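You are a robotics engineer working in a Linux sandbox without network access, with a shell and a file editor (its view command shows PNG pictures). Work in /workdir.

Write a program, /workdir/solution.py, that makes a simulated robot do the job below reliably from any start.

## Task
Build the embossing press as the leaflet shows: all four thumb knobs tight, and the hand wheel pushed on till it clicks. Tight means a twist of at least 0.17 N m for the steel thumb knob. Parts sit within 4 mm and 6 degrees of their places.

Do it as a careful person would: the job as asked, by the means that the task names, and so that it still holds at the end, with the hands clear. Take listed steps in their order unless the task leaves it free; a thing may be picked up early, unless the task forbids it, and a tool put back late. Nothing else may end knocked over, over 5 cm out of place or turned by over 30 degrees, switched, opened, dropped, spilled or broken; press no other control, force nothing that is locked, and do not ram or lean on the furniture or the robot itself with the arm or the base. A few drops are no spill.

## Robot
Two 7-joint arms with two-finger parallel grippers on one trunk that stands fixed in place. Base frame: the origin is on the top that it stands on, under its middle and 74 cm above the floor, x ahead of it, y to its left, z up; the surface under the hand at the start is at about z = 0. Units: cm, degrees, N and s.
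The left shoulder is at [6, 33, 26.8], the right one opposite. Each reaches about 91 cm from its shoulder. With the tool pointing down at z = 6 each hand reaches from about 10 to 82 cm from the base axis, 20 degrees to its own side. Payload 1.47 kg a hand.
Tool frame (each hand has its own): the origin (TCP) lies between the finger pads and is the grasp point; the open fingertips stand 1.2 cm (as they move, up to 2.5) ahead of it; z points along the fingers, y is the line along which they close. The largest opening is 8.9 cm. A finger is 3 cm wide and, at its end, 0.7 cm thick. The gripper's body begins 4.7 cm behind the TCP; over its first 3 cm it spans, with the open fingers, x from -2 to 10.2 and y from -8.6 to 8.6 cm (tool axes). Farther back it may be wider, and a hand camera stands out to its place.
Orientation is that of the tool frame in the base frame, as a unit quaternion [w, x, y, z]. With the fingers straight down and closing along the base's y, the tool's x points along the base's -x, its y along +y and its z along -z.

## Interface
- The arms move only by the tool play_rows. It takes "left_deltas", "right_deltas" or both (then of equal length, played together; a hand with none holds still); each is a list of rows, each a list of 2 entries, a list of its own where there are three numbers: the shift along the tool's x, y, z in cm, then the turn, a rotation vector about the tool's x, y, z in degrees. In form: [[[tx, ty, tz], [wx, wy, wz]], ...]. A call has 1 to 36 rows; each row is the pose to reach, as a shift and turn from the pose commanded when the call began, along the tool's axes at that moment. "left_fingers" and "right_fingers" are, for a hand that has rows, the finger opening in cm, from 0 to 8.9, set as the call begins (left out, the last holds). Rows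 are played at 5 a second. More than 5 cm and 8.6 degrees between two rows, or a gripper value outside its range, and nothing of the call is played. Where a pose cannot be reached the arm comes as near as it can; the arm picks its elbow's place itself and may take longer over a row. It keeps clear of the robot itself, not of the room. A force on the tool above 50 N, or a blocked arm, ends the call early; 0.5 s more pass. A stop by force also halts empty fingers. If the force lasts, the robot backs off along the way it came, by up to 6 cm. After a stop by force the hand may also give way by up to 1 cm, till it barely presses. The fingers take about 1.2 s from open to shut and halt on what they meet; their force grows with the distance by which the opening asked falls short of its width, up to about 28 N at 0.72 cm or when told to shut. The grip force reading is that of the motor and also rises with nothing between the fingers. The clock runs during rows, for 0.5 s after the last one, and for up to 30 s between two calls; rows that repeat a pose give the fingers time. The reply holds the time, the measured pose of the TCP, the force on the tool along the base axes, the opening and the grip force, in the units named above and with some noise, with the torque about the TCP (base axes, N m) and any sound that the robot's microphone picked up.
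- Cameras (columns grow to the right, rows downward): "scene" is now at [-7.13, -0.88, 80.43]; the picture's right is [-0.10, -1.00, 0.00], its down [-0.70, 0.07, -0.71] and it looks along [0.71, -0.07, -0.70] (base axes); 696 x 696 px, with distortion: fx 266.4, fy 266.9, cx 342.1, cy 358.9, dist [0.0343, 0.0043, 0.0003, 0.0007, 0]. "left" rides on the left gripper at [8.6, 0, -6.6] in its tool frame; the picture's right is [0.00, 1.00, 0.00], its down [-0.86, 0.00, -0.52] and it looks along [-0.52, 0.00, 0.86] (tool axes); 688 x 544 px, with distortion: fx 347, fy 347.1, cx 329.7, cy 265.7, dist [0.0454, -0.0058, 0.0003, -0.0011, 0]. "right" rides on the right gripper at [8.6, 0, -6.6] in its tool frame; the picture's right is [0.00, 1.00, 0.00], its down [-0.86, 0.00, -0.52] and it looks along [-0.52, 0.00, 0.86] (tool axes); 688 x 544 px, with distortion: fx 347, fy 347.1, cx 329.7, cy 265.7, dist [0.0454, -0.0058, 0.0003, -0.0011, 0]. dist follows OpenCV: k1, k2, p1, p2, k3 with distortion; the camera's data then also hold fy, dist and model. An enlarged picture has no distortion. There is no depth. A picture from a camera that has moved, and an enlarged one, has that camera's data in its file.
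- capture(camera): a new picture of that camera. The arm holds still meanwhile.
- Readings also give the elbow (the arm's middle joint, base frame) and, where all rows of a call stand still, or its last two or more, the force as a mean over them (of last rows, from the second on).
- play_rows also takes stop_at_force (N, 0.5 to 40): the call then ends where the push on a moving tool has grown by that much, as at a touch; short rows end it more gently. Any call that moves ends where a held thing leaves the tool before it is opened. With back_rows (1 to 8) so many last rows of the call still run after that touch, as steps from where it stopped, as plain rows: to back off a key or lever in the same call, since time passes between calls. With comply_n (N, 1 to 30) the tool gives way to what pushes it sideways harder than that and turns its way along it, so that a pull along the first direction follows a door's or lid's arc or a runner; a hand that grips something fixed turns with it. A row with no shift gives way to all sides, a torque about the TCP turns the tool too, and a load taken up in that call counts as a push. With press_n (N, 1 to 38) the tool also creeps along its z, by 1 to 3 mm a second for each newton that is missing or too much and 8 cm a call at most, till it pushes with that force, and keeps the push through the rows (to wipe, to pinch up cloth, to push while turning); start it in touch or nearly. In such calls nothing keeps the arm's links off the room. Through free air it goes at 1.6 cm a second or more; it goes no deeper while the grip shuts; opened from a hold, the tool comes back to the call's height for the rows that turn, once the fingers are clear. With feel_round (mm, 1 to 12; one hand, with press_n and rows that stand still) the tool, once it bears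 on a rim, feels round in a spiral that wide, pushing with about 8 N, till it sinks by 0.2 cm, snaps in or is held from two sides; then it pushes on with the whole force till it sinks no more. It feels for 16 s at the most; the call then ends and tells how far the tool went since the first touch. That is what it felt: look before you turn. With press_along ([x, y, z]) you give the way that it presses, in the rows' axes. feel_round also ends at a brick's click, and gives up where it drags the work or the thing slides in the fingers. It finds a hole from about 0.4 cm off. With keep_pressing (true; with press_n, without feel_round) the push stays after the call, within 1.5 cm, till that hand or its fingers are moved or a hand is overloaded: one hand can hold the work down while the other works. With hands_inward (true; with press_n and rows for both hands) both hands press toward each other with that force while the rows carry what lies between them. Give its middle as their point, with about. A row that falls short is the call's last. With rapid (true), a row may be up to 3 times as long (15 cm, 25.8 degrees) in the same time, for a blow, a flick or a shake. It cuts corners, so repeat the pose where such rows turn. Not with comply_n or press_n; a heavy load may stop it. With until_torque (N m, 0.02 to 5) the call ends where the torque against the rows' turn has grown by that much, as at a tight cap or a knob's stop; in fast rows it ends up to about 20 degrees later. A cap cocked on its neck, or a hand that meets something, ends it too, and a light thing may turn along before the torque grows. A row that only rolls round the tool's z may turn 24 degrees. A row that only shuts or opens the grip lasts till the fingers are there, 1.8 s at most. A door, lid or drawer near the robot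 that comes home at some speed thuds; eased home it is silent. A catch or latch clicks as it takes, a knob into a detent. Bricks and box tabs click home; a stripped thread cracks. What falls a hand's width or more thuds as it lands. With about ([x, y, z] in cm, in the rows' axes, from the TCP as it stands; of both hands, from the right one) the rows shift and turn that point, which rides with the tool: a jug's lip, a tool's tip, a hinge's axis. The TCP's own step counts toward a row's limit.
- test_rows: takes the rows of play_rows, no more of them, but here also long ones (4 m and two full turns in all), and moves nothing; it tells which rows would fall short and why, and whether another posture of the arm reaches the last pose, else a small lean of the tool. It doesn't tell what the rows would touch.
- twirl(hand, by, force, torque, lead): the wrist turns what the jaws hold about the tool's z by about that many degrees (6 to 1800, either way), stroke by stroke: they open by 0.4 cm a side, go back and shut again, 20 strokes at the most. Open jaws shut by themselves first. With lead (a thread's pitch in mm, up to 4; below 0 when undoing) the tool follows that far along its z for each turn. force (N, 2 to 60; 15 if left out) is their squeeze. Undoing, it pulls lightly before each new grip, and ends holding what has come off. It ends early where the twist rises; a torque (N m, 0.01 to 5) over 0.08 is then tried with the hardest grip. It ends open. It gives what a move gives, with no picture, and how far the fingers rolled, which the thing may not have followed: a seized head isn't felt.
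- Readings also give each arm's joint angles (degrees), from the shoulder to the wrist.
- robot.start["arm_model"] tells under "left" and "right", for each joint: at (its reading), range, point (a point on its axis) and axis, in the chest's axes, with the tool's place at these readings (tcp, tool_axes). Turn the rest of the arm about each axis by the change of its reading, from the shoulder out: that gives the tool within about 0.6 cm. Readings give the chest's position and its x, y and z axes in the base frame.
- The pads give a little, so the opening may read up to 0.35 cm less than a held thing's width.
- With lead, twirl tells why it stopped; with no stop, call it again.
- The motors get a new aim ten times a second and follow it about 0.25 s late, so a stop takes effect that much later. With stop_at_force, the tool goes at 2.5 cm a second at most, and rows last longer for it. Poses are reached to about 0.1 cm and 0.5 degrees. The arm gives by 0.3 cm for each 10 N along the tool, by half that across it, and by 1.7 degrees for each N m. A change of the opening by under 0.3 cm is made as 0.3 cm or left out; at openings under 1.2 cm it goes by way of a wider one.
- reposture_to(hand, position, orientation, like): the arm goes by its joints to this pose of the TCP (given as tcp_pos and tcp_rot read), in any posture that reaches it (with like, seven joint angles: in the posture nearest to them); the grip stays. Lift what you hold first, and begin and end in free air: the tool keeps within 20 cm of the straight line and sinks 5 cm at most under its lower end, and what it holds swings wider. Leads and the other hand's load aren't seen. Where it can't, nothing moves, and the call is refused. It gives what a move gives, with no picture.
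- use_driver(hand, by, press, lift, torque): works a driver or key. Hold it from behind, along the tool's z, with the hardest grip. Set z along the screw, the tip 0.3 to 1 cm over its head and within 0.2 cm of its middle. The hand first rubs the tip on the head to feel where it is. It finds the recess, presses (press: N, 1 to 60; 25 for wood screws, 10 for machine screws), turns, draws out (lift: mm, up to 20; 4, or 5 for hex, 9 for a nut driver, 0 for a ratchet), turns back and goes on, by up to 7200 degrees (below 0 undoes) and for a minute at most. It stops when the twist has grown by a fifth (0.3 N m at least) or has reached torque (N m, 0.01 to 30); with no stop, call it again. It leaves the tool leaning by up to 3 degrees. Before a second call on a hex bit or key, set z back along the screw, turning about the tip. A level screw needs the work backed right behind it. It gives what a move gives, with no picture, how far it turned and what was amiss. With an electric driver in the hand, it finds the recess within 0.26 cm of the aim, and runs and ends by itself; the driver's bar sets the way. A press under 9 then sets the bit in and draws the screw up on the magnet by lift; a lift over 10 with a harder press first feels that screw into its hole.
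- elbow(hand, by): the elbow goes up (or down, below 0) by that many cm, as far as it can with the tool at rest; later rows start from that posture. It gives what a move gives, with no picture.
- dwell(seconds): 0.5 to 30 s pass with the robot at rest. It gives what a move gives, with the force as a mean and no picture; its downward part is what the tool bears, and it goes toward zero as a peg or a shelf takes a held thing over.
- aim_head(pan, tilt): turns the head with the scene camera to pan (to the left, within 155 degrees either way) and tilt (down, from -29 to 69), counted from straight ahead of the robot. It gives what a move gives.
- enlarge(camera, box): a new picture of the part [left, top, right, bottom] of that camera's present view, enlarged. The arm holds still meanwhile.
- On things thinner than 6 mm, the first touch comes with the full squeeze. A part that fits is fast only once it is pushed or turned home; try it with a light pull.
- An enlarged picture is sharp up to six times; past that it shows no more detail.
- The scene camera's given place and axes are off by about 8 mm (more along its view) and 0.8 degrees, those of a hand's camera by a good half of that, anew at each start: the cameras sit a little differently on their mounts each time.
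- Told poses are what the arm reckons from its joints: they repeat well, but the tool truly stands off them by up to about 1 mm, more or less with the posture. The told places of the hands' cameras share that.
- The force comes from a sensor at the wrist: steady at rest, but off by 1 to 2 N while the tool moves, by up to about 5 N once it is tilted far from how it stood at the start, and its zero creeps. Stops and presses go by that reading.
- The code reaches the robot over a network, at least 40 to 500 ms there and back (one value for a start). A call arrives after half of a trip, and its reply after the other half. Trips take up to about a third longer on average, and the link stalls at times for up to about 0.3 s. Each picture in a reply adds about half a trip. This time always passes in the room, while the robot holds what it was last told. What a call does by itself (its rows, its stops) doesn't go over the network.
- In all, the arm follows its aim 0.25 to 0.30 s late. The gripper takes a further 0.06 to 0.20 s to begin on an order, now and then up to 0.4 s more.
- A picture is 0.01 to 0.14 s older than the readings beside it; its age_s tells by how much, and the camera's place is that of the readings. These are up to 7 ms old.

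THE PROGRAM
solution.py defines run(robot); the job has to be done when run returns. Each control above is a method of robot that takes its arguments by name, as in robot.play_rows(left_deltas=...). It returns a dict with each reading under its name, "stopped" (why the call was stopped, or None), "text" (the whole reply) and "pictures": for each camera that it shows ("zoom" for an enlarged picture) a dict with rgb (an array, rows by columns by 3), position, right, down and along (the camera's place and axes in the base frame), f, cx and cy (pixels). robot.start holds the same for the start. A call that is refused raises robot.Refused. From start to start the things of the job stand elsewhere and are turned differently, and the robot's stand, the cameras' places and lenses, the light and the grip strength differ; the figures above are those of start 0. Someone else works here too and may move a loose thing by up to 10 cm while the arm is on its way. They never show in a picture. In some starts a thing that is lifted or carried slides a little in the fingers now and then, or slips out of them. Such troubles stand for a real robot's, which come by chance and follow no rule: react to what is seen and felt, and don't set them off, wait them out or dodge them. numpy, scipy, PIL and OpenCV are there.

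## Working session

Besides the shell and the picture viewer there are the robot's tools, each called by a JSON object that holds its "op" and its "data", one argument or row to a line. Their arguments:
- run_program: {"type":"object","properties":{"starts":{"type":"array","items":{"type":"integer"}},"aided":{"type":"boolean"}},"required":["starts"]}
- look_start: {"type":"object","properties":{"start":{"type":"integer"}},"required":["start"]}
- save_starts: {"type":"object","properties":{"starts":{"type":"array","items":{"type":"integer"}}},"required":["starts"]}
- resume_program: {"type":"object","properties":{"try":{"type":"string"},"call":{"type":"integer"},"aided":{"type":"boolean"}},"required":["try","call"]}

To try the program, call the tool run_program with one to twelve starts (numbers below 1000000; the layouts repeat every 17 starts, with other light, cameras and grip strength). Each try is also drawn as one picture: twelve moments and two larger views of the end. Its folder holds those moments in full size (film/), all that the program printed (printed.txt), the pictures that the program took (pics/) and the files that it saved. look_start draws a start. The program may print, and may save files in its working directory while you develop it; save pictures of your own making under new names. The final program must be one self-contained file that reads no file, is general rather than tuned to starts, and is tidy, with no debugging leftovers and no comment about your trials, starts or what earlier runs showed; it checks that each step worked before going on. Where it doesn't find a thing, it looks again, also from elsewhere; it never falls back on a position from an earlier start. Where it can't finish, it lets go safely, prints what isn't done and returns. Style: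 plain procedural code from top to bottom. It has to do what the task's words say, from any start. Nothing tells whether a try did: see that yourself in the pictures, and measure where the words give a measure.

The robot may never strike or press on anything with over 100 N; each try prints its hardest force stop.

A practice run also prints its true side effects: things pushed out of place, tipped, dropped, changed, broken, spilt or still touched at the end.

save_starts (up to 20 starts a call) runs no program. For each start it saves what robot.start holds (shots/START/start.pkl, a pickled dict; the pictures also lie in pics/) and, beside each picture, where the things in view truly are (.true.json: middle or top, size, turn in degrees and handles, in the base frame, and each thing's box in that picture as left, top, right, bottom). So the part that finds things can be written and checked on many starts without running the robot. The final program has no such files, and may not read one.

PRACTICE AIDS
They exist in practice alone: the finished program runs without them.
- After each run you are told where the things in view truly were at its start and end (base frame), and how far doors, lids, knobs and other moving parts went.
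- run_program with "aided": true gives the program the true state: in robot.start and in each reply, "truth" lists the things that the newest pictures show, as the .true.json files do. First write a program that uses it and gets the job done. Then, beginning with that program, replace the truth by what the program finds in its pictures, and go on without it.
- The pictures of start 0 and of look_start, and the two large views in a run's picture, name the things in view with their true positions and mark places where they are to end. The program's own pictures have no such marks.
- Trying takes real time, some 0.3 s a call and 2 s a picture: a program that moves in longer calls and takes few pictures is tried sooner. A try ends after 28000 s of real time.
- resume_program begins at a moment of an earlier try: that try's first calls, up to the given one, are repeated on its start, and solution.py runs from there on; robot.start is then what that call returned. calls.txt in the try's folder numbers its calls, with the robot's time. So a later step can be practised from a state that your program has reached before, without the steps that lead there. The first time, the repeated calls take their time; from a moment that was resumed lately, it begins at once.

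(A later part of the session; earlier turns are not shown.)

View /workdir/v/all.png

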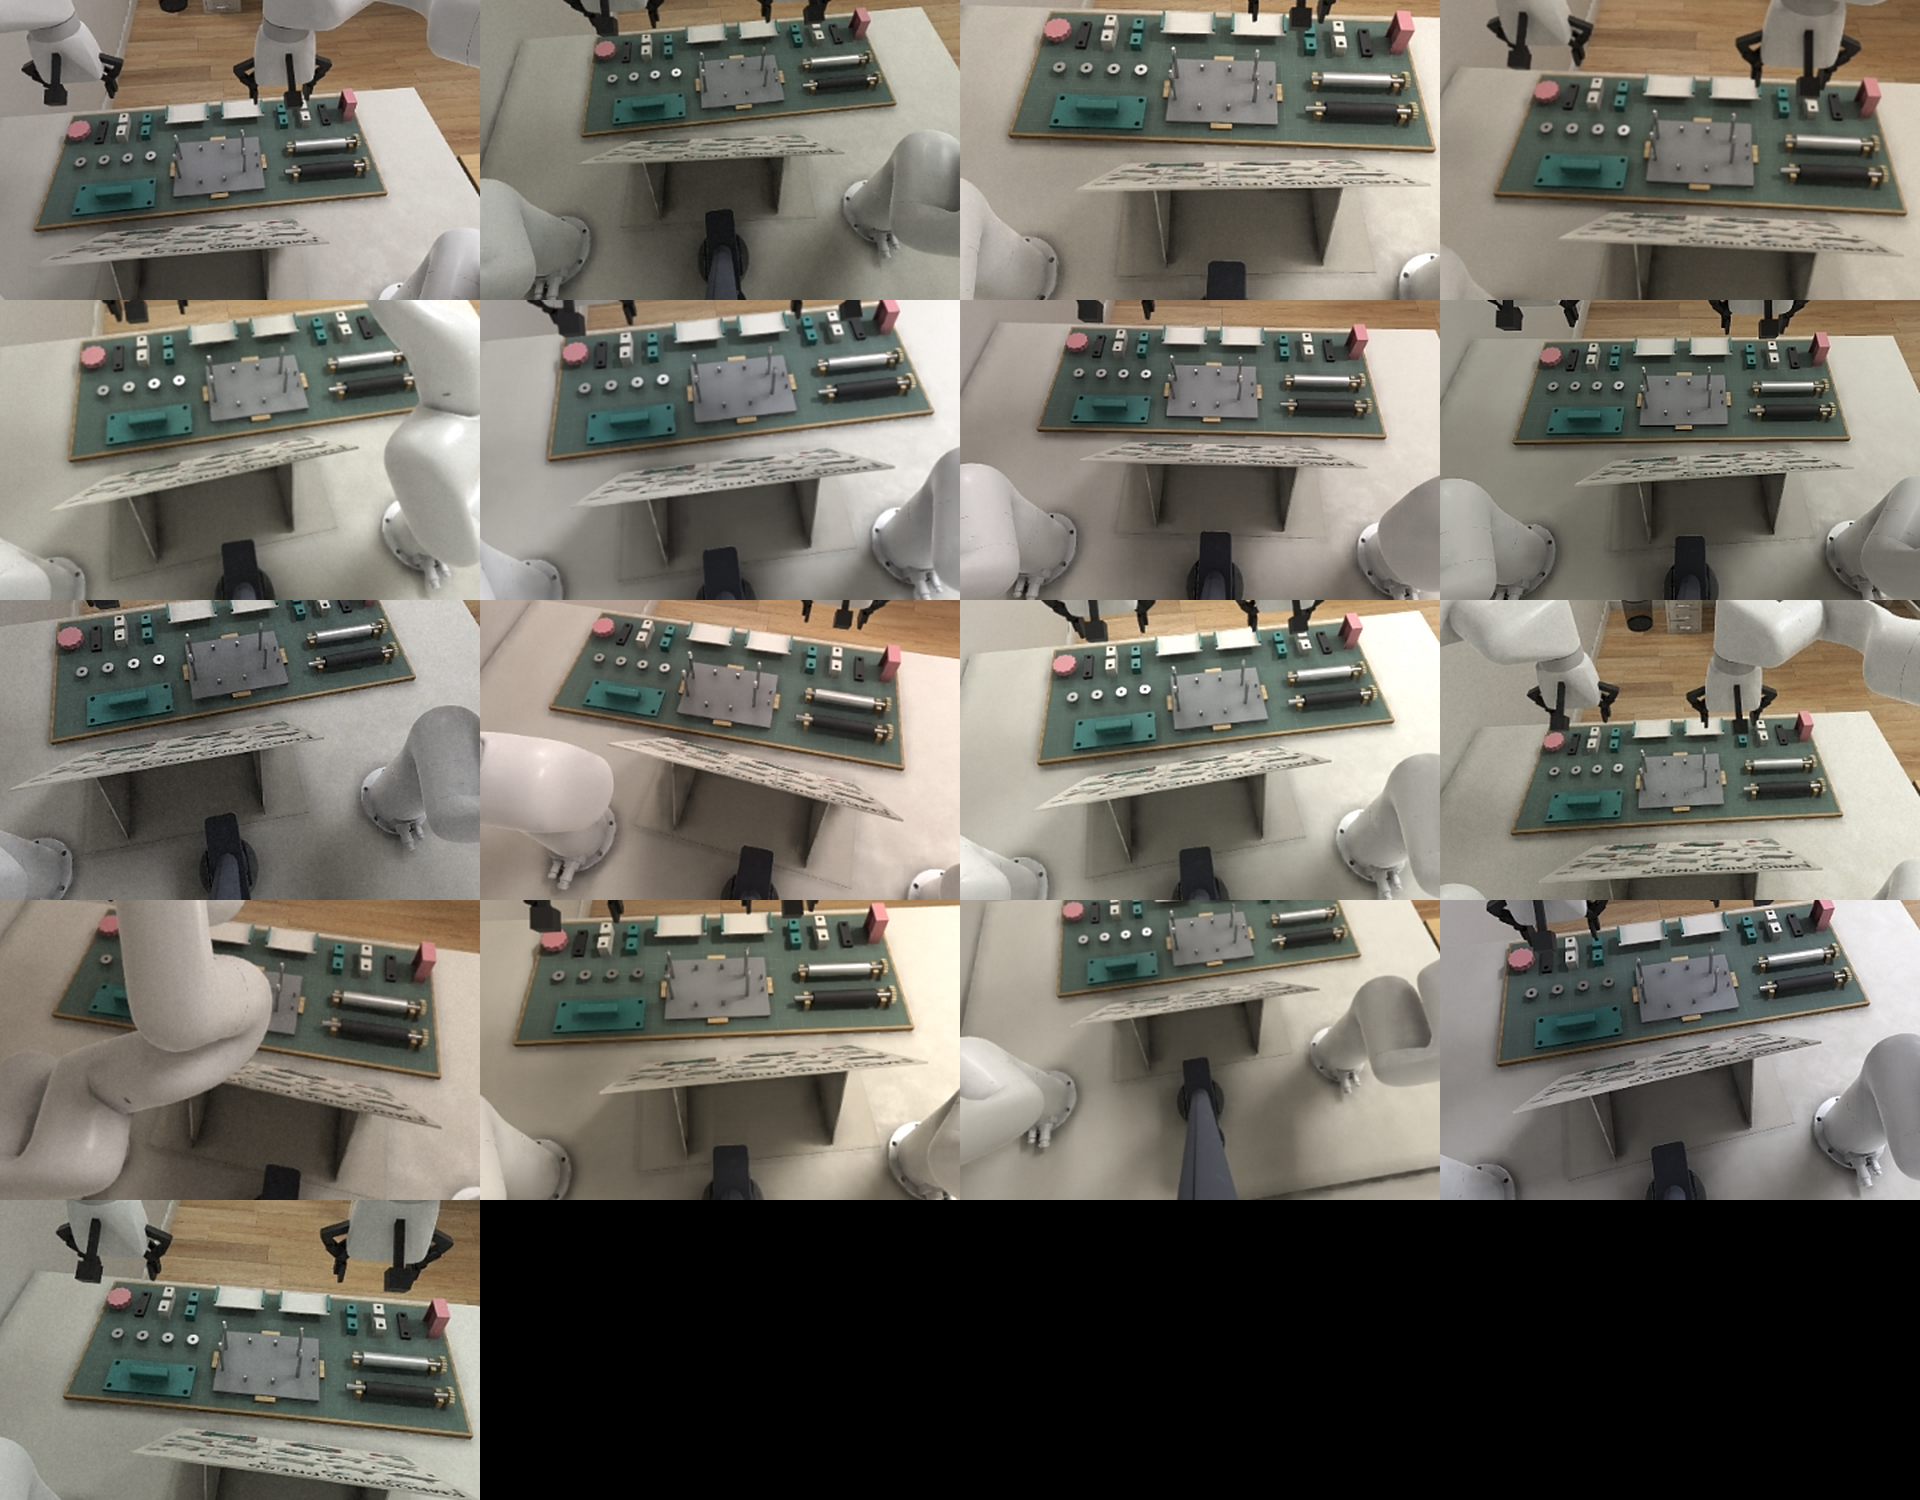

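```bash
cd /workdir; python3 -c "
import json,pickle,numpy as np
for s in range(17):
    t=json.load(open(f'shots/{s}/pics/000_scene.true.json'))['things']
    d=pickle.load(open(f'shots/{s}/start.pkl','rb'))
    print(s,len(t),'L',d['left_tcp_pos'],d['left_tcp_rot'],'R',d['right_tcp_pos'],d['right_tcp_rot'],d['head pan, tilt'],d['chest position'],d['pictures']['scene']['position'])
    print('   ',d['left_joint angles'],d['right_joint angles'], d['arm_model']['left']['point'][0],d['arm_model']['right']['point'][0])
    print('   ',' | '.join(f\"{x['name'][:7]} {x['centre']} {x['yaw']}\" for x in t))
"
```

```text
0 16 L [44.01, 25.65, 28.99] [0.0, 0.0, 1.0, 0.0] R [37.4, -11.64, 31.4] [0.0, 0.0, 1.0, 0.0] [-5.7, 44.6] [-0.02, 0.01, 26.8] [-7.13 -0.88 80.43]
    [72.8, -30.6, -50.0, 123.7, -23.5, 78.2, -147.9] [49.3, -19.9, -12.7, 122.2, -4.4, 77.3, -141.7] [6.0, 33.0, 0.0] [6.0, -33.0, 0.0]
    lower b [55.0, -16.5, 2.8] 90.0 | tall be [55.0, -22.5, 3.2] 90.0 | pressur [55.0, -28.5, 2.1] 90.0 | feed ta [57.0, -5.5, 3.7] 90.0 | lower b [55.0, 20.5, 2.8] 90.0 | tall be [55.0, 26.5, 3.2] 90.0 | pressur [55.0, 32.5, 2.1] 90.0 | feed ta [57.0, 9.5, 3.7] 90.0 | steel r [44.1, -25.2, 3.9] 180.0 | rubber  [37.1, -24.4, 3.9] 180.0 | press b [36.0, 25.5, 3.2] 90.0 | gear gu [55.0, -34.5, 5.5] 90.0 | steel t [45.5, 18.5, 2.4] 90.0 | steel t [45.5, 24.1, 2.4] 90.0 | steel t [45.5, 29.7, 2.4] 90.0 | steel t [45.5, 35.3, 2.4] 90.0
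1 16 L [36.8, 13.38, 32.65] [0.0, 0.0, 1.0, 0.0] R [35.26, -16.97, 33.2] [0.0, 0.0, 1.0, -0.001] [-6.4, 55.5] [-0.01, 0.01, 26.8] [-8.3  -0.85 78.83]
    [61.2, -24.5, -23.1, 122.4, -9.5, 80.4, -138.4] [61.8, -31.8, -24.6, 126.0, -12.8, 83.6, -138.0] [6.0, 33.0, 0.0] [6.0, -33.0, 0.0]
    lower b [55.0, -26.5, 2.8] 90.0 | tall be [55.0, -32.5, 3.2] 90.0 | pressur [55.0, -38.5, 2.1] 90.0 | feed ta [57.0, -15.5, 3.7] 90.0 | lower b [55.0, 10.5, 2.8] 90.0 | tall be [55.0, 16.5, 3.2] 90.0 | pressur [55.0, 22.5, 2.1] 90.0 | feed ta [57.0, -0.5, 3.7] 90.0 | steel r [44.1, -35.2, 3.9] 180.0 | rubber  [37.1, -34.4, 3.9] 180.0 | press b [36.0, 15.5, 3.2] 90.0 | gear gu [55.0, -44.5, 5.5] 90.0 | steel t [45.5, 8.5, 2.4] 90.0 | steel t [45.5, 14.1, 2.4] 90.0 | steel t [45.5, 19.7, 2.4] 90.0 | steel t [45.5, 25.3, 2.4] 90.0
2 16 L [38.13, 26.31, 35.68] [0.001, -0.001, 1.0, 0.0] R [38.36, -7.91, 29.1] [0.0, 0.0, 1.0, 0.0] [2.4, 55.6] [-0.01, -0.01, 26.81] [-8.27  0.33 78.82]
    [75.7, -44.3, -40.7, 120.9, -27.3, 94.9, -138.4] [42.7, -13.4, -4.4, 120.6, -1.0, 72.7, -141.2] [6.0, 33.0, 0.0] [6.0, -33.0, 0.0]
    lower b [55.0, -16.5, 2.8] 90.0 | tall be [55.0, -22.5, 3.2] 90.0 | pressur [55.0, -28.5, 2.1] 90.0 | feed ta [57.0, -5.5, 3.7] 90.0 | lower b [55.0, 20.5, 2.8] 90.0 | tall be [55.0, 26.5, 3.2] 90.0 | pressur [55.0, 32.5, 2.1] 90.0 | feed ta [57.0, 9.5, 3.7] 90.0 | steel r [44.1, -25.2, 3.9] 180.0 | rubber  [37.1, -24.4, 3.9] 180.0 | press b [36.0, 25.5, 3.2] 90.0 | gear gu [55.0, -34.5, 5.5] 90.0 | steel t [45.5, 18.5, 2.4] 90.0 | steel t [45.5, 24.1, 2.4] 90.0 | steel t [45.5, 29.7, 2.4] 90.0 | steel t [45.5, 35.3, 2.4] 90.0
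3 16 L [45.2, 28.39, 25.88] [0.001, 0.0, 1.0, 0.0] R [37.42, -11.62, 31.09] [-0.001, 0.0, 1.0, 0.002] [2.9, 48.8] [0.01, 0.0, 26.8] [-7.51  0.44 79.79]
    [75.9, -32.9, -57.4, 126.3, -28.4, 74.8, -148.8] [50.7, -20.0, -14.0, 122.7, -4.7, 76.7, -141.3] [6.0, 33.0, 0.0] [6.0, -33.0, 0.0]
    lower b [55.0, -16.5, 2.8] 90.0 | tall be [55.0, -22.5, 3.2] 90.0 | pressur [55.0, -28.5, 2.1] 90.0 | feed ta [57.0, -5.5, 3.7] 90.0 | lower b [55.0, 20.5, 2.8] 90.0 | tall be [55.0, 26.5, 3.2] 90.0 | pressur [55.0, 32.5, 2.1] 90.0 | feed ta [57.0, 9.5, 3.7] 90.0 | steel r [44.1, -25.2, 3.9] 180.0 | rubber  [37.1, -24.4, 3.9] 180.0 | press b [36.0, 25.5, 3.2] 90.0 | gear gu [55.0, -34.5, 5.5] 90.0 | steel t [45.5, 18.5, 2.4] 90.0 | steel t [45.5, 24.1, 2.4] 90.0 | steel t [45.5, 29.7, 2.4] 90.0 | steel t [45.5, 35.3, 2.4] 90.0
4 16 L [38.24, 8.55, 33.78] [0.0, 0.0, 1.0, 0.0] R [66.51, -33.0, 21.63] [0.0, 0.0, 1.0, 0.0] [-8.6, 55.4] [-0.0, 0.01, 26.8] [-8.32 -1.16 78.86]
    [36.7, -14.4, 0.4, 113.9, 0.1, 80.5, -142.9] [34.8, 36.0, -49.1, 81.3, 27.4, 75.0, 164.2] [6.0, 33.0, 0.0] [6.0, -33.0, 0.0]
    lower b [55.0, -26.5, 2.8] 90.0 | tall be [55.0, -32.5, 3.2] 90.0 | pressur [55.0, -38.5, 2.1] 90.0 | feed ta [57.0, -15.5, 3.7] 90.0 | lower b [55.0, 10.5, 2.8] 90.0 | tall be [55.0, 16.5, 3.2] 90.0 | pressur [55.0, 22.5, 2.1] 90.0 | feed ta [57.0, -0.5, 3.7] 90.0 | steel r [44.1, -35.2, 3.9] 180.0 | rubber  [37.1, -34.4, 3.9] 180.0 | press b [36.0, 15.5, 3.2] 90.0 | gear gu [55.0, -44.5, 5.5] 90.0 | steel t [45.5, 8.5, 2.4] 90.0 | steel t [45.5, 14.1, 2.4] 90.0 | steel t [45.5, 19.7, 2.4] 90.0 | steel t [45.5, 25.3, 2.4] 90.0
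5 16 L [36.54, 14.06, 33.46] [0.0, 0.0, 1.0, 0.0] R [40.43, -22.48, 26.53] [0.0, 0.0, 1.0, 0.0] [-7.7, 55.4] [-0.0, 0.01, 26.79] [-8.31 -1.03 78.85]
    [57.8, -25.1, -20.5, 122.0, -8.7, 81.8, -139.7] [64.3, -30.3, -39.3, 132.1, -19.5, 73.2, -145.1] [6.0, 33.0, 0.0] [6.0, -33.0, 0.0]
    lower b [55.0, -26.5, 2.8] 90.0 | tall be [55.0, -32.5, 3.2] 90.0 | pressur [55.0, -38.5, 2.1] 90.0 | feed ta [57.0, -15.5, 3.7] 90.0 | lower b [55.0, 10.5, 2.8] 90.0 | tall be [55.0, 16.5, 3.2] 90.0 | pressur [55.0, 22.5, 2.1] 90.0 | feed ta [57.0, -0.5, 3.7] 90.0 | steel r [44.1, -35.2, 3.9] 180.0 | rubber  [37.1, -34.4, 3.9] 180.0 | press b [36.0, 15.5, 3.2] 90.0 | gear gu [55.0, -44.5, 5.5] 90.0 | steel t [45.5, 8.5, 2.4] 90.0 | steel t [45.5, 14.1, 2.4] 90.0 | steel t [45.5, 19.7, 2.4] 90.0 | steel t [45.5, 25.3, 2.4] 90.0
6 16 L [35.57, 16.49, 35.39] [0.001, 0.0, 1.0, 0.0] R [48.36, -8.86, 32.56] [0.0, 0.0, 1.0, 0.0] [1.5, 54.8] [0.0, -0.02, 26.8] [-8.17  0.2  78.92]
    [61.1, -30.1, -23.4, 121.6, -11.6, 86.4, -138.7] [23.0, 1.6, 6.7, 99.0, -0.2, 79.4, -150.2] [6.0, 33.0, 0.0] [6.0, -33.0, 0.0]
    lower b [55.0, -16.5, 2.8] 90.0 | tall be [55.0, -22.5, 3.2] 90.0 | pressur [55.0, -28.5, 2.1] 90.0 | feed ta [57.0, -5.5, 3.7] 90.0 | lower b [55.0, 20.5, 2.8] 90.0 | tall be [55.0, 26.5, 3.2] 90.0 | pressur [55.0, 32.5, 2.1] 90.0 | feed ta [57.0, 9.5, 3.7] 90.0 | steel r [44.1, -25.2, 3.9] 180.0 | rubber  [37.1, -24.4, 3.9] 180.0 | press b [36.0, 25.5, 3.2] 90.0 | gear gu [55.0, -34.5, 5.5] 90.0 | steel t [45.5, 18.5, 2.4] 90.0 | steel t [45.5, 24.1, 2.4] 90.0 | steel t [45.5, 29.7, 2.4] 90.0 | steel t [45.5, 35.3, 2.4] 90.0
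7 16 L [38.77, 25.41, 33.89] [0.001, -0.001, 1.0, -0.001] R [37.36, -11.75, 33.05] [0.0, 0.0, 1.0, -0.001] [-0.8, 54.6] [0.01, -0.01, 26.79] [-8.15 -0.11 78.96]
    [63.8, -36.9, -36.0, 124.0, -20.7, 87.4, -145.3] [47.3, -19.8, -10.9, 119.5, -3.8, 80.0, -142.3] [6.0, 33.0, 0.0] [6.0, -33.0, 0.0]
    lower b [55.0, -16.5, 2.8] 90.0 | tall be [55.0, -22.5, 3.2] 90.0 | pressur [55.0, -28.5, 2.1] 90.0 | feed ta [57.0, -5.5, 3.7] 90.0 | lower b [55.0, 20.5, 2.8] 90.0 | tall be [55.0, 26.5, 3.2] 90.0 | pressur [55.0, 32.5, 2.1] 90.0 | feed ta [57.0, 9.5, 3.7] 90.0 | steel r [44.1, -25.2, 3.9] 180.0 | rubber  [37.1, -24.4, 3.9] 180.0 | press b [36.0, 25.5, 3.2] 90.0 | gear gu [55.0, -34.5, 5.5] 90.0 | steel t [45.5, 18.5, 2.4] 90.0 | steel t [45.5, 24.1, 2.4] 90.0 | steel t [45.5, 29.7, 2.4] 90.0 | steel t [45.5, 35.3, 2.4] 90.0
8 16 L [38.21, 8.79, 32.9] [0.0, 0.0, 1.0, 0.0] R [43.04, -28.11, 26.03] [0.0, 0.0, 1.0, 0.0] [-12.0, 58.7] [-0.01, 0.01, 26.8] [-8.8  -1.53 78.41]
    [44.7, -15.0, -6.7, 115.8, -1.8, 79.0, -141.4] [75.7, -39.0, -54.4, 129.5, -31.6, 77.8, -144.2] [6.0, 33.0, 0.0] [6.0, -33.0, 0.0]
    lower b [55.0, -26.5, 2.8] 90.0 | tall be [55.0, -32.5, 3.2] 90.0 | pressur [55.0, -38.5, 2.1] 90.0 | feed ta [57.0, -15.5, 3.7] 90.0 | lower b [55.0, 10.5, 2.8] 90.0 | tall be [55.0, 16.5, 3.2] 90.0 | pressur [55.0, 22.5, 2.1] 90.0 | feed ta [57.0, -0.5, 3.7] 90.0 | steel r [44.1, -35.2, 3.9] 180.0 | rubber  [37.1, -34.4, 3.9] 180.0 | press b [36.0, 15.5, 3.2] 90.0 | gear gu [55.0, -44.5, 5.5] 90.0 | steel t [45.5, 8.5, 2.4] 90.0 | steel t [45.5, 14.1, 2.4] 90.0 | steel t [45.5, 19.7, 2.4] 90.0 | steel t [45.5, 25.3, 2.4] 90.0
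9 16 L [43.76, 45.1, 32.5] [0.001, 0.0, 1.0, 0.0] R [45.68, -7.46, 27.1] [0.0, 0.0, 1.0, 0.0] [10.4, 54.2] [-0.03, -0.01, 26.81] [-8.22  1.43 79.02]
    [-1.9, -16.7, -13.6, 117.7, -3.9, 78.5, 165.8] [27.4, -1.0, 5.4, 110.9, 0.1, 70.1, -147.3] [6.0, 33.0, 0.0] [6.0, -33.0, 0.0]
    lower b [55.0, -6.5, 2.8] 90.0 | tall be [55.0, -12.5, 3.2] 90.0 | pressur [55.0, -18.5, 2.1] 90.0 | feed ta [57.0, 4.5, 3.7] 90.0 | lower b [55.0, 30.5, 2.8] 90.0 | tall be [55.0, 36.5, 3.2] 90.0 | pressur [55.0, 42.5, 2.1] 90.0 | feed ta [57.0, 19.5, 3.7] 90.0 | steel r [44.1, -15.2, 3.9] 180.0 | rubber  [37.1, -14.4, 3.9] 180.0 | press b [36.0, 35.5, 3.2] 90.0 | gear gu [55.0, -24.5, 5.5] 90.0 | steel t [45.5, 28.5, 2.4] 90.0 | steel t [45.5, 34.1, 2.4] 90.0 | steel t [45.5, 39.7, 2.4] 90.0 | steel t [45.5, 45.3, 2.4] 90.0
10 16 L [37.98, 9.58, 33.01] [0.001, 0.001, 1.0, 0.001] R [41.67, -19.97, 26.42] [-0.001, 0.0, 1.0, 0.0] [-7.7, 54.2] [-0.01, -0.0, 26.79] [-8.17 -1.06 79.02]
    [38.0, -16.0, -1.4, 116.7, -0.5, 79.3, -143.4] [80.1, -31.3, -50.0, 128.5, -24.3, 74.3, -138.4] [6.0, 33.0, 0.0] [6.0, -33.0, 0.0]
    lower b [55.0, -26.5, 2.8] 90.0 | tall be [55.0, -32.5, 3.2] 90.0 | pressur [55.0, -38.5, 2.1] 90.0 | feed ta [57.0, -15.5, 3.7] 90.0 | lower b [55.0, 10.5, 2.8] 90.0 | tall be [55.0, 16.5, 3.2] 90.0 | pressur [55.0, 22.5, 2.1] 90.0 | feed ta [57.0, -0.5, 3.7] 90.0 | steel r [44.1, -35.2, 3.9] 180.0 | rubber  [37.1, -34.4, 3.9] 180.0 | press b [36.0, 15.5, 3.2] 90.0 | gear gu [55.0, -44.5, 5.5] 90.0 | steel t [45.5, 8.5, 2.4] 90.0 | steel t [45.5, 14.1, 2.4] 90.0 | steel t [45.5, 19.7, 2.4] 90.0 | steel t [45.5, 25.3, 2.4] 90.0
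11 16 L [41.11, 21.22, 29.47] [0.0, 0.0, 1.0, 0.0] R [38.09, -9.1, 30.11] [0.0, 0.0, 1.0, 0.0] [-3.5, 42.0] [-0.01, -0.0, 26.79] [-6.88 -0.55 80.84]
    [83.0, -37.0, -49.5, 125.4, -27.6, 81.8, -135.7] [48.8, -15.6, -10.6, 120.8, -3.0, 74.6, -140.6] [6.0, 33.0, 0.0] [6.0, -33.0, 0.0]
    lower b [55.0, -16.5, 2.8] 90.0 | tall be [55.0, -22.5, 3.2] 90.0 | pressur [55.0, -28.5, 2.1] 90.0 | feed ta [57.0, -5.5, 3.7] 90.0 | lower b [55.0, 20.5, 2.8] 90.0 | tall be [55.0, 26.5, 3.2] 90.0 | pressur [55.0, 32.5, 2.1] 90.0 | feed ta [57.0, 9.5, 3.7] 90.0 | steel r [44.1, -25.2, 3.9] 180.0 | rubber  [37.1, -24.4, 3.9] 180.0 | press b [36.0, 25.5, 3.2] 90.0 | gear gu [55.0, -34.5, 5.5] 90.0 | steel t [45.5, 18.5, 2.4] 90.0 | steel t [45.5, 24.1, 2.4] 90.0 | steel t [45.5, 29.7, 2.4] 90.0 | steel t [45.5, 35.3, 2.4] 90.0
12 16 L [42.19, 40.55, 28.2] [0.002, 0.001, 1.0, 0.0] R [46.27, -1.7, 35.36] [0.001, 0.0, 1.0, 0.0] [11.1, 54.1] [-0.01, -0.0, 26.82] [-8.23  1.52 79.03]
    [78.9, 62.8, -123.4, 124.4, 48.8, 98.4, 122.9] [27.2, 6.7, 11.7, 88.5, -1.4, 84.9, -141.1] [6.0, 33.0, 0.0] [6.0, -33.0, 0.0]
    lower b [55.0, -6.5, 2.8] 90.0 | tall be [55.0, -12.5, 3.2] 90.0 | pressur [55.0, -18.5, 2.1] 90.0 | feed ta [57.0, 4.5, 3.7] 90.0 | lower b [55.0, 30.5, 2.8] 90.0 | tall be [55.0, 36.5, 3.2] 90.0 | pressur [55.0, 42.5, 2.1] 90.0 | feed ta [57.0, 19.5, 3.7] 90.0 | steel r [44.1, -15.2, 3.9] 180.0 | rubber  [37.1, -14.4, 3.9] 180.0 | press b [36.0, 35.5, 3.2] 90.0 | gear gu [55.0, -24.5, 5.5] 90.0 | steel t [45.5, 28.5, 2.4] 90.0 | steel t [45.5, 34.1, 2.4] 90.0 | steel t [45.5, 39.7, 2.4] 90.0 | steel t [45.5, 45.3, 2.4] 90.0
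13 16 L [33.83, 19.62, 34.39] [0.0, 0.001, 1.0, -0.001] R [38.11, -8.95, 30.78] [0.0, 0.0, 1.0, 0.0] [-1.6, 54.7] [0.0, -0.02, 26.8] [-8.15 -0.21 78.95]
    [62.7, -37.8, -25.5, 127.2, -15.3, 87.9, -137.4] [44.6, -15.2, -6.8, 119.5, -1.8, 75.7, -141.5] [6.0, 33.0, 0.0] [6.0, -33.0, 0.0]
    lower b [55.0, -16.5, 2.8] 90.0 | tall be [55.0, -22.5, 3.2] 90.0 | pressur [55.0, -28.5, 2.1] 90.0 | feed ta [57.0, -5.5, 3.7] 90.0 | lower b [55.0, 20.5, 2.8] 90.0 | tall be [55.0, 26.5, 3.2] 90.0 | pressur [55.0, 32.5, 2.1] 90.0 | feed ta [57.0, 9.5, 3.7] 90.0 | steel r [44.1, -25.2, 3.9] 180.0 | rubber  [37.1, -24.4, 3.9] 180.0 | press b [36.0, 25.5, 3.2] 90.0 | gear gu [55.0, -34.5, 5.5] 90.0 | steel t [45.5, 18.5, 2.4] 90.0 | steel t [45.5, 24.1, 2.4] 90.0 | steel t [45.5, 29.7, 2.4] 90.0 | steel t [45.5, 35.3, 2.4] 90.0
14 16 L [35.93, 15.53, 33.88] [0.0, 0.0, 1.0, 0.0] R [42.59, -18.03, 25.84] [0.0, 0.0, 1.0, 0.0] [-8.9, 62.5] [0.01, 0.01, 26.81] [-9.23 -1.05 77.94]
    [45.5, -26.3, -11.8, 123.3, -5.3, 82.5, -144.5] [82.0, -26.4, -51.4, 126.9, -21.5, 71.6, -139.2] [6.0, 33.0, 0.0] [6.0, -33.0, 0.0]
    lower b [55.0, -26.5, 2.8] 90.0 | tall be [55.0, -32.5, 3.2] 90.0 | pressur [55.0, -38.5, 2.1] 90.0 | feed ta [57.0, -15.5, 3.7] 90.0 | lower b [55.0, 10.5, 2.8] 90.0 | tall be [55.0, 16.5, 3.2] 90.0 | pressur [55.0, 22.5, 2.1] 90.0 | feed ta [57.0, -0.5, 3.7] 90.0 | steel r [44.1, -35.2, 3.9] 180.0 | rubber  [37.1, -34.4, 3.9] 180.0 | press b [36.0, 15.5, 3.2] 90.0 | gear gu [55.0, -44.5, 5.5] 90.0 | steel t [45.5, 8.5, 2.4] 90.0 | steel t [45.5, 14.1, 2.4] 90.0 | steel t [45.5, 19.7, 2.4] 90.0 | steel t [45.5, 25.3, 2.4] 90.0
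15 16 L [37.51, 11.37, 29.92] [0.001, 0.0, 1.0, 0.0] R [42.09, -19.25, 28.32] [0.0, 0.0, 1.0, 0.0] [-10.0, 55.0] [-0.01, 0.0, 26.8] [-8.31 -1.36 78.89]
    [59.6, -20.4, -21.4, 124.1, -7.6, 75.1, -138.6] [80.8, -29.7, -49.1, 124.9, -22.7, 76.6, -138.8] [6.0, 33.0, 0.0] [6.0, -33.0, 0.0]
    lower b [55.0, -26.5, 2.8] 90.0 | tall be [55.0, -32.5, 3.2] 90.0 | pressur [55.0, -38.5, 2.1] 90.0 | feed ta [57.0, -15.5, 3.7] 90.0 | lower b [55.0, 10.5, 2.8] 90.0 | tall be [55.0, 16.5, 3.2] 90.0 | pressur [55.0, 22.5, 2.1] 90.0 | feed ta [57.0, -0.5, 3.7] 90.0 | steel r [44.1, -35.2, 3.9] 180.0 | rubber  [37.1, -34.4, 3.9] 180.0 | press b [36.0, 15.5, 3.2] 90.0 | gear gu [55.0, -44.5, 5.5] 90.0 | steel t [45.5, 8.5, 2.4] 90.0 | steel t [45.5, 14.1, 2.4] 90.0 | steel t [45.5, 19.7, 2.4] 90.0 | steel t [45.5, 25.3, 2.4] 90.0
16 16 L [38.6, 25.56, 31.64] [-0.001, -0.001, 1.0, 0.0] R [36.94, -13.02, 36.24] [0.0, 0.0, 1.0, 0.0] [5.7, 45.8] [-0.01, -0.01, 26.81] [-7.24  0.87 80.25]
    [67.7, -39.9, -39.4, 127.7, -24.1, 85.6, -142.5] [58.1, -22.5, -19.8, 115.5, -7.5, 85.8, -139.7] [6.0, 33.0, 0.0] [6.0, -33.0, 0.0]
    lower b [55.0, -16.5, 2.8] 90.0 | tall be [55.0, -22.5, 3.2] 90.0 | pressur [55.0, -28.5, 2.1] 90.0 | feed ta [57.0, -5.5, 3.7] 90.0 | lower b [55.0, 20.5, 2.8] 90.0 | tall be [55.0, 26.5, 3.2] 90.0 | pressur [55.0, 32.5, 2.1] 90.0 | feed ta [57.0, 9.5, 3.7] 90.0 | steel r [44.1, -25.2, 3.9] 180.0 | rubber  [37.1, -24.4, 3.9] 180.0 | press b [36.0, 25.5, 3.2] 90.0 | gear gu [55.0, -34.5, 5.5] 90.0 | steel t [45.5, 18.5, 2.4] 90.0 | steel t [45.5, 24.1, 2.4] 90.0 | steel t [45.5, 29.7, 2.4] 90.0 | steel t [45.5, 35.3, 2.4] 90.0
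```

{"op": "look_start", "data": {
  "start": 1
}}

```text
t: 0.0
left_tcp_pos: [36.8, 13.38, 32.65]
left_tcp_rot: [0.0, 0.0, 1.0, 0.0]
left_wrist_force: [0.0, 0.0, 0.0]
left_ft_torque: [0.0, 0.0, 0.0]
left_gripper_width: 8.88
left_grip_force: 0.0
left_joint angles: [61.2, -24.5, -23.1, 122.4, -9.5, 80.4, -138.4]
left_elbow: [4.1, 40.8, 55.51]
right_tcp_pos: [35.26, -16.97, 33.2]
right_tcp_rot: [0.0, 0.0, 1.0, -0.001]
right_wrist_force: [0.0, 0.0, 0.0]
right_ft_torque: [0.0, 0.0, 0.0]
right_gripper_width: 8.88
right_grip_force: 0.1
right_joint angles: [61.8, -31.8, -24.6, 126.0, -12.8, 83.6, -138.0]
right_elbow: [2.5, -44.08, 54.21]
chest position: [-0.01, 0.01, 26.8]
chest axes: [[1.0, -0.0002, 0.0], [0.0002, 1.0, 0.0], [0.0, 0.0, 1.0]]
head pan, tilt: [-6.4, 55.5]
pictures: runs/002_start1/pics/000_scene.png, runs/002_start1/pics/000_right.png, runs/002_start1/pics/000_left.png
```

View /workdir/runs/002_start1/pics/000_scene.png

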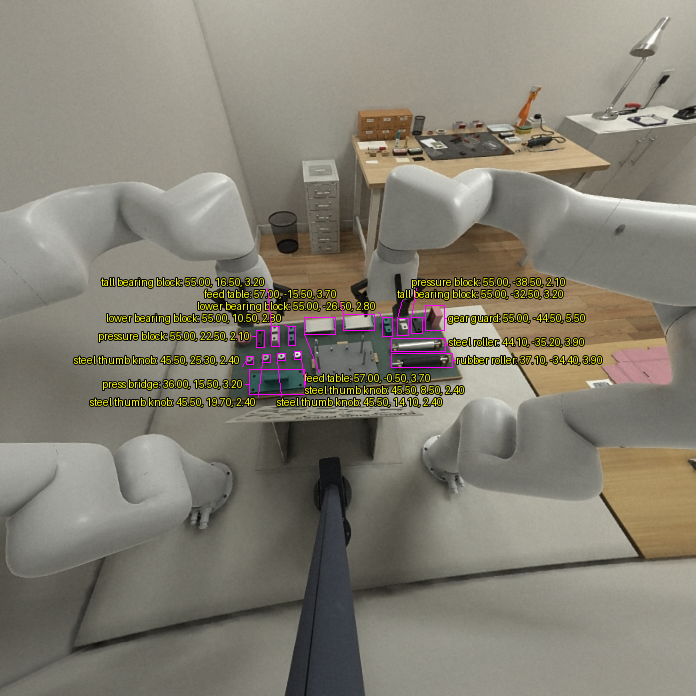

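View /workdir/shots/1/pics/000_left.png

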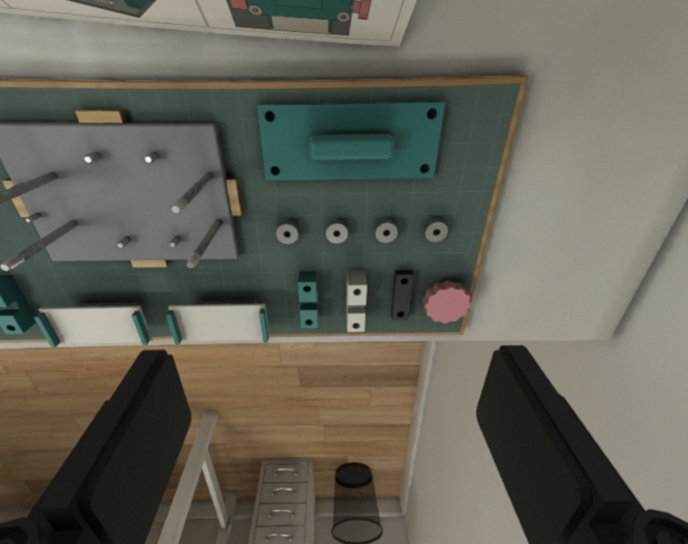

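```bash
cd /workdir; ls; ls -R runs
```

```text
pics
runs
shots
start0
v
runs:
002_start1

runs/002_start1:
pics

runs/002_start1/pics:
000_left.json
000_left.png
000_right.json
000_right.png
000_scene.json
000_scene.png
```

```bash
mkdir -p /workdir/dev; cd /workdir/dev; cat > lib0.py <<'EOF'
import numpy as np, pickle
from scipy.spatial.transform import Rotation as Rot

DOWN = np.array([[-1., 0, 0], [0, 1, 0], [0, 0, -1]])
S = {}

def qR(q):
    return Rot.from_quat([q[1], q[2], q[3], q[0]]).as_matrix()

def Rq(R):
    q = Rot.from_matrix(R).as_quat()
    return [float(q[3]), float(q[0]), float(q[1]), float(q[2])]

def rot(axis, deg):
    return Rot.from_euler(axis, deg, degrees=True).as_matrix()

def note(r):
    S['r'] = r
    return r

def pose(h):
    r = S['r']
    return np.array(r[h + '_tcp_pos'], float), qR(r[h + '_tcp_rot'])

def go(robot, h, p, R, fingers=None, step=4.0, astep=8.0, hold=0, **kw):
    while True:
        p0, R0 = pose(h)
        d = R0.T @ (np.array(p, float) - p0)
        w = Rot.from_matrix(R0.T @ R).as_rotvec(degrees=True)
        n = max(1, int(np.ceil(max(np.linalg.norm(d) / step, np.linalg.norm(w) / astep))))
        m = min(n, 36 - hold)
        rows = [[list(map(float, d * k / n)), list(map(float, w * k / n))] for k in range(1, m + 1)]
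        rows += [rows[-1]] * hold
        a = {h + '_deltas': rows}
        if fingers is not None:
            a[h + '_fingers'] = fingers
        r = note(robot.play_rows(**a, **kw))
        if r['stopped']:
            print('STOP', r['stopped'])
        if m == n or r['stopped']:
            return r

PICS = []
def keep(r, name):
    for c, p in r['pictures'].items():
        PICS.append((name, c, p, {k: v for k, v in r.items() if k != 'pictures'}))

def dump():
    pickle.dump(PICS, open('pics.pkl', 'wb'))
EOF
cat > e1.py <<'EOF'

def run(robot):
    note(robot.start)
    print([a for a in dir(robot) if not a.startswith('_')])
    r = go(robot, 'right', [40, -35, 35], DOWN)
    print(r['text']); print(list(r.keys()), list(r['pictures']))
    go(robot, 'left', [45, 10, 35], DOWN)
    for a in (60, 120, 180):
        r = go(robot, 'left', [45, 10, 35], rot('z', -a) @ DOWN)
        print(r['left_joint angles'], r['left_tcp_rot'])
    R = rot('y', 25) @ rot('z', 180) @ DOWN
    r = go(robot, 'left', [42, 2, 27], R)
    print(r['text'])
    r = robot.capture(camera='left'); keep(r, 'leaf'); print(r['text'])
    for b in ([100, 0, 360, 200], [320, 0, 580, 200], [100, 150, 360, 350], [320, 150, 580, 350]):
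        r = robot.enlarge(camera='left', box=b); keep(r, 'leafz')
    print(r['text'])
    print({k: (v if k != 'rgb' else v.shape) for k, v in r['pictures']['zoom'].items()})
    dump()
EOF
cat lib0.py e1.py > ../solution.py
```

```text
(no output)
```

{"op": "run_program", "data": {
  "starts": [0],
  "aided": true
}}

```text
start 0: the program ran to its end; ended at 11 s after 11 calls; force stops 0; side effects: none; picture: runs/003_start0/film.png
truly, at the start (base frame, cm): lower bearing block middle [55.0, -16.5, 2.8], turned 90.0 degrees; tall bearing block middle [55.0, -22.5, 3.2], turned 90.0 degrees; pressure block middle [55.0, -28.5, 2.1], turned 90.0 degrees; feed table middle [57.0, -5.5, 3.7], turned 90.0 degrees; lower bearing block middle [55.0, 20.5, 2.8], turned 90.0 degrees; tall bearing block middle [55.0, 26.5, 3.2], turned 90.0 degrees; pressure block middle [55.0, 32.5, 2.1], turned 90.0 degrees; feed table middle [57.0, 9.5, 3.7], turned 90.0 degrees; steel roller middle [44.1, -25.2, 3.9], turned 180.0 degrees; rubber roller middle [37.1, -24.4, 3.9], turned 180.0 degrees; press bridge middle [36.0, 25.5, 3.2], turned 90.0 degrees; gear guard middle [55.0, -34.5, 5.5], turned 90.0 degrees; steel thumb knob middle [45.5, 18.5, 2.4], turned 90.0 degrees; steel thumb knob middle [45.5, 24.1, 2.4], turned 90.0 degrees; steel thumb knob middle [45.5, 29.7, 2.4], turned 90.0 degrees; steel thumb knob middle [45.5, 35.3, 2.4], turned 90.0 degrees
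truly, at the end (base frame, cm): lower bearing block middle [55.0, -16.5, 2.8], turned 90.0 degrees; tall bearing block middle [55.0, -22.5, 3.2], turned 90.0 degrees; pressure block middle [55.0, -28.5, 2.1], turned 90.0 degrees; feed table middle [57.0, -5.5, 3.7], turned 90.0 degrees; lower bearing block middle [55.0, 20.5, 2.8], turned 90.0 degrees; tall bearing block middle [55.0, 26.5, 3.2], turned 90.0 degrees; pressure block middle [55.0, 32.5, 2.1], turned 90.0 degrees; feed table middle [57.0, 9.5, 3.7], turned 90.0 degrees; steel roller middle [44.1, -25.2, 3.9], turned 180.0 degrees; rubber roller middle [37.1, -24.4, 3.9], turned 180.0 degrees; press bridge middle [36.0, 25.5, 3.2], turned 90.0 degrees; gear guard middle [55.0, -34.5, 5.5], turned 90.0 degrees; steel thumb knob middle [45.5, 18.5, 2.4], turned 90.0 degrees; steel thumb knob middle [45.5, 24.1, 2.4], turned 90.0 degrees; steel thumb knob middle [45.5, 29.7, 2.4], turned 90.0 degrees; steel thumb knob middle [45.5, 35.3, 2.4], turned 90.0 degrees
0.6, -50.0, 123.7, -23.5, 78.1, -147.9]
left_elbow: [6.3, 45.71, 53.69]
right_tcp_pos: [39.99, -34.92, 35.06]
right_tcp_rot: [0.0, 0.0, 1.0, 0.0]
right_wrist_force: [0.1, 0.3, -0.1]
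right_ft_torque: [-0.04, 0.0, 0.0]
right_gripper_width: 8.88
right_grip_force: 0.1
right_joint angles: [38.5, -32.3, -30.3, 121.6, -15.6, 87.1, -167.0]
right_elbow: [-1.61, -42.41, 53.99]
right joints allow a turn about the tool's z of: [360.0, -70.0]
chest position: [-0.02, 0.01, 26.8]
chest axes: [[1.0, 0.0, 0.0], [0.0, 1.0, 0.0], [0.0, 0.0, 1.0]]
head pan, tilt: [-5.7, 44.6]
['stopped', 'text', 't', 'left_tcp_pos', 'left_tcp_rot', 'left_wrist_force', 'left_ft_torque', 'left_gripper_width', 'left_grip_force', 'left_joint angles', 'left_elbow', 'right_tcp_pos', 'right_tcp_rot', 'right_wrist_force', 'right_ft_torque', 'right_gripper_width', 'right_grip_force', 'right_joint angles', 'right_elbow', "right joints allow a turn about the tool's z of", 'chest position', 'chest axes', 'head pan, tilt', 'truth', 'pictures'] []
[132.0, -46.5, -67.4, 99.4, -42.5, 99.1, -175.3] [0.001, 0.501, 0.866, -0.002]
[175.3, -94.4, -27.4, 94.0, -90.7, 152.4, -175.3] [-0.001, 0.654, 0.756, -0.005]
[175.2, -94.2, -27.6, 94.4, -90.7, 152.5, -175.1] [-0.001, 0.654, 0.756, 0.001]
t: 9.7
left_tcp_pos: [44.69, 10.06, 34.82]
left_tcp_rot: [-0.004, 0.658, 0.753, -0.002]
left_wrist_force: [-0.2, 0.0, 0.2]
left_ft_torque: [0.0, -0.03, 0.0]
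left_gripper_width: 8.88
left_grip_force: 0.1
left_joint angles: [172.9, -93.0, -30.1, 94.2, -87.8, 150.1, -175.3]
left_elbow: [35.6, 34.01, 29.81]
left hand out of reach, approached as far as the arm can: row 1 (row 1: joint 7 at its end (1 is at the shoulder); short by 0.8 cm and 7.0 degrees)
right_tcp_pos: [39.99, -34.87, 35.03]
right_tcp_rot: [0.0, 0.0, 1.0, 0.0]
right_wrist_force: [0.3, 0.1, 0.0]
right_ft_torque: [-0.02, 0.03, 0.01]
right_gripper_width: 8.88
right_grip_force: 0.0
right_joint angles: [38.6, -32.2, -30.3, 121.6, -15.6, 87.0, -166.9]
right_elbow: [-1.61, -42.41, 53.99]
left joints allow a turn about the tool's z of: [0.0, -350.0]
chest position: [-0.02, 0.01, 26.8]
chest axes: [[1.0, 0.0, 0.0], [0.0, 1.0, 0.0], [0.0, 0.0, 1.0]]
head pan, tilt: [-5.7, 44.6]
taken
2.69 times; it has an f, cx and cy of its own
{'position': array([43.63, 18.54, 41.52]), 'right': array([ 0.9906,  0.1368, -0.0068]), 'down': array([ 0.1207, -0.8483,  0.5156]), 'along': array([ 0.0648, -0.5115, -0.8568]), 'f': 934.9, 'cx': 25.9, 'cy': 312.5, 'age_s': 0.121, 'rgb': (541, 688, 3)}
```

```bash
cd /workdir/dev; sed -i "s/rot('z', -a) @ DOWN/rot('z', a) @ DOWN/" e1.py; cat lib0.py e1.py > ../solution.py; ls ../runs/003_start0; cat ../runs/003_start0/calls.txt | cut -c1-200
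```

```text
calls.txt
film
film.png
pics
pics.pkl
printed.txt
solution.py
1 2.6 s play_rows
2 4.3 s play_rows
3 6.5 s play_rows
4 8.0 s play_rows
5 8.8 s play_rows
6 9.7 s play_rows
7 9.8 s capture
8 9.9 s enlarge
9 10.1 s enlarge
10 10.3 s enlarge
11 10.4 s enlarge
```

{"op": "run_program", "data": {
  "starts": [0],
  "aided": true
}}

```text
start 0: the program ran to its end; ended at 14 s after 11 calls; force stops 0; side effects: none; picture: runs/004_start0/film.png
truly, at the start (base frame, cm): lower bearing block middle [55.0, -16.5, 2.8], turned 90.0 degrees; tall bearing block middle [55.0, -22.5, 3.2], turned 90.0 degrees; pressure block middle [55.0, -28.5, 2.1], turned 90.0 degrees; feed table middle [57.0, -5.5, 3.7], turned 90.0 degrees; lower bearing block middle [55.0, 20.5, 2.8], turned 90.0 degrees; tall bearing block middle [55.0, 26.5, 3.2], turned 90.0 degrees; pressure block middle [55.0, 32.5, 2.1], turned 90.0 degrees; feed table middle [57.0, 9.5, 3.7], turned 90.0 degrees; steel roller middle [44.1, -25.2, 3.9], turned 180.0 degrees; rubber roller middle [37.1, -24.4, 3.9], turned 180.0 degrees; press bridge middle [36.0, 25.5, 3.2], turned 90.0 degrees; gear guard middle [55.0, -34.5, 5.5], turned 90.0 degrees; steel thumb knob middle [45.5, 18.5, 2.4], turned 90.0 degrees; steel thumb knob middle [45.5, 24.1, 2.4], turned 90.0 degrees; steel thumb knob middle [45.5, 29.7, 2.4], turned 90.0 degrees; steel thumb knob middle [45.5, 35.3, 2.4], turned 90.0 degrees
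truly, at the end (base frame, cm): lower bearing block middle [55.0, -16.5, 2.8], turned 90.0 degrees; tall bearing block middle [55.0, -22.5, 3.2], turned 90.0 degrees; pressure block middle [55.0, -28.5, 2.1], turned 90.0 degrees; feed table middle [57.0, -5.5, 3.7], turned 90.0 degrees; lower bearing block middle [55.0, 20.5, 2.8], turned 90.0 degrees; tall bearing block middle [55.0, 26.5, 3.2], turned 90.0 degrees; pressure block middle [55.0, 32.5, 2.1], turned 90.0 degrees; feed table middle [57.0, 9.5, 3.7], turned 90.0 degrees; steel roller middle [44.1, -25.2, 3.9], turned 180.0 degrees; rubber roller middle [37.1, -24.4, 3.9], turned 180.0 degrees; press bridge middle [36.0, 25.5, 3.2], turned 90.0 degrees; gear guard middle [55.0, -34.5, 5.5], turned 90.0 degrees; steel thumb knob middle [45.5, 18.5, 2.4], turned 90.0 degrees; steel thumb knob middle [45.5, 24.1, 2.4], turned 90.0 degrees; steel thumb knob middle [45.5, 29.7, 2.4], turned 90.0 degrees; steel thumb knob middle [45.5, 35.3, 2.4], turned 90.0 degrees
, 0.0, 1.0, 0.0]
left_wrist_force: [0.1, 0.0, -0.2]
left_ft_torque: [0.0, 0.01, 0.0]
left_gripper_width: 8.88
left_grip_force: 0.0
left_joint angles: [72.7, -30.6, -50.0, 123.7, -23.5, 78.1, -147.9]
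left_elbow: [6.3, 45.71, 53.69]
right_tcp_pos: [39.99, -34.92, 35.06]
right_tcp_rot: [0.0, 0.0, 1.0, 0.0]
right_wrist_force: [0.1, 0.3, -0.1]
right_ft_torque: [-0.04, 0.0, 0.0]
right_gripper_width: 8.88
right_grip_force: 0.1
right_joint angles: [38.5, -32.3, -30.3, 121.6, -15.6, 87.1, -167.0]
right_elbow: [-1.61, -42.41, 53.99]
right joints allow a turn about the tool's z of: [360.0, -70.0]
chest position: [-0.02, 0.01, 26.8]
chest axes: [[1.0, 0.0, 0.0], [0.0, 1.0, 0.0], [0.0, 0.0, 1.0]]
head pan, tilt: [-5.7, 44.6]
['stopped', 'text', 't', 'left_tcp_pos', 'left_tcp_rot', 'left_wrist_force', 'left_ft_torque', 'left_gripper_width', 'left_grip_force', 'left_joint angles', 'left_elbow', 'right_tcp_pos', 'right_tcp_rot', 'right_wrist_force', 'right_ft_torque', 'right_gripper_width', 'right_grip_force', 'right_joint angles', 'right_elbow', "right joints allow a turn about the tool's z of", 'chest position', 'chest axes', 'head pan, tilt', 'truth', 'pictures'] []
[75.8, -7.0, -42.3, 102.5, -4.6, 82.6, -85.6] [0.0, -0.5, 0.866, -0.001]
[75.0, -6.9, -41.4, 102.5, -4.6, 82.6, -25.5] [-0.001, 0.867, -0.498, 0.001]
[68.5, -5.8, -35.8, 101.9, -3.3, 83.1, 33.0] [0.0, 1.0, -0.002, -0.003]
t: 12.7
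left_tcp_pos: [42.02, 2.02, 26.97]
left_tcp_rot: [0.0, 0.977, 0.002, -0.214]
left_wrist_force: [-0.2, -0.1, 0.0]
left_ft_torque: [0.01, -0.03, -0.01]
left_gripper_width: 8.88
left_grip_force: 0.1
left_joint angles: [64.8, 20.6, -38.6, 87.2, 23.3, 99.2, 24.8]
left_elbow: [14.99, 21.58, 52.81]
right_tcp_pos: [39.99, -34.93, 35.05]
right_tcp_rot: [0.0, 0.0, 1.0, 0.0]
right_wrist_force: [0.1, 0.1, 0.1]
right_ft_torque: [-0.01, 0.01, 0.0]
right_gripper_width: 8.88
right_grip_force: 0.0
right_joint angles: [38.5, -32.3, -30.3, 121.6, -15.6, 87.1, -167.0]
right_elbow: [-1.61, -42.41, 53.99]
left joints allow a turn about the tool's z of: [200.0, -180.0]
chest position: [-0.02, 0.01, 26.8]
chest axes: [[1.0, -0.0001, 0.0], [0.0001, 1.0, 0.0], [0.0, 0.0, 1.0]]
head pan, tilt: [-5.7, 44.6]
taken
2.69 times; it has an f, cx and cy of its own
{'position': array([52.68,  2.03, 29.39]), 'right': array([ 4.2e-03, -1.0e+00,  2.0e-04]), 'down': array([-0.5637, -0.0023,  0.826 ]), 'along': array([-0.826 , -0.0035, -0.5637]), 'f': 934.9, 'cx': 25.9, 'cy': 312.5, 'age_s': 0.098, 'rgb': (541, 688, 3)}
```

```bash
cd /workdir; ls runs/004_start0/pics; python3 -c "
from PIL import Image
im=Image.open('runs/004_start0/pics/'+sorted(__import__('os').listdir('runs/004_start0/pics'))[0].replace('.json','.png'))
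print(im.size)
"; python3 -c "
import pickle
from PIL import Image
P=pickle.load(open('/workdir/runs/004_start0/pics.pkl','rb'))
Image.fromarray(P[0][2]['rgb'][::-1,::-1]).resize((1376,1088),Image.LANCZOS).save('/workdir/v/a.png')
"
```

```text
000_left.json
000_left.png
000_right.json
000_right.png
000_scene.json
000_scene.png
009_left.json
009_left.png
010_zoom.json
010_zoom.png
011_zoom.json
011_zoom.png
012_zoom.json
012_zoom.png
013_zoom.json
013_zoom.png
(688, 544)
```

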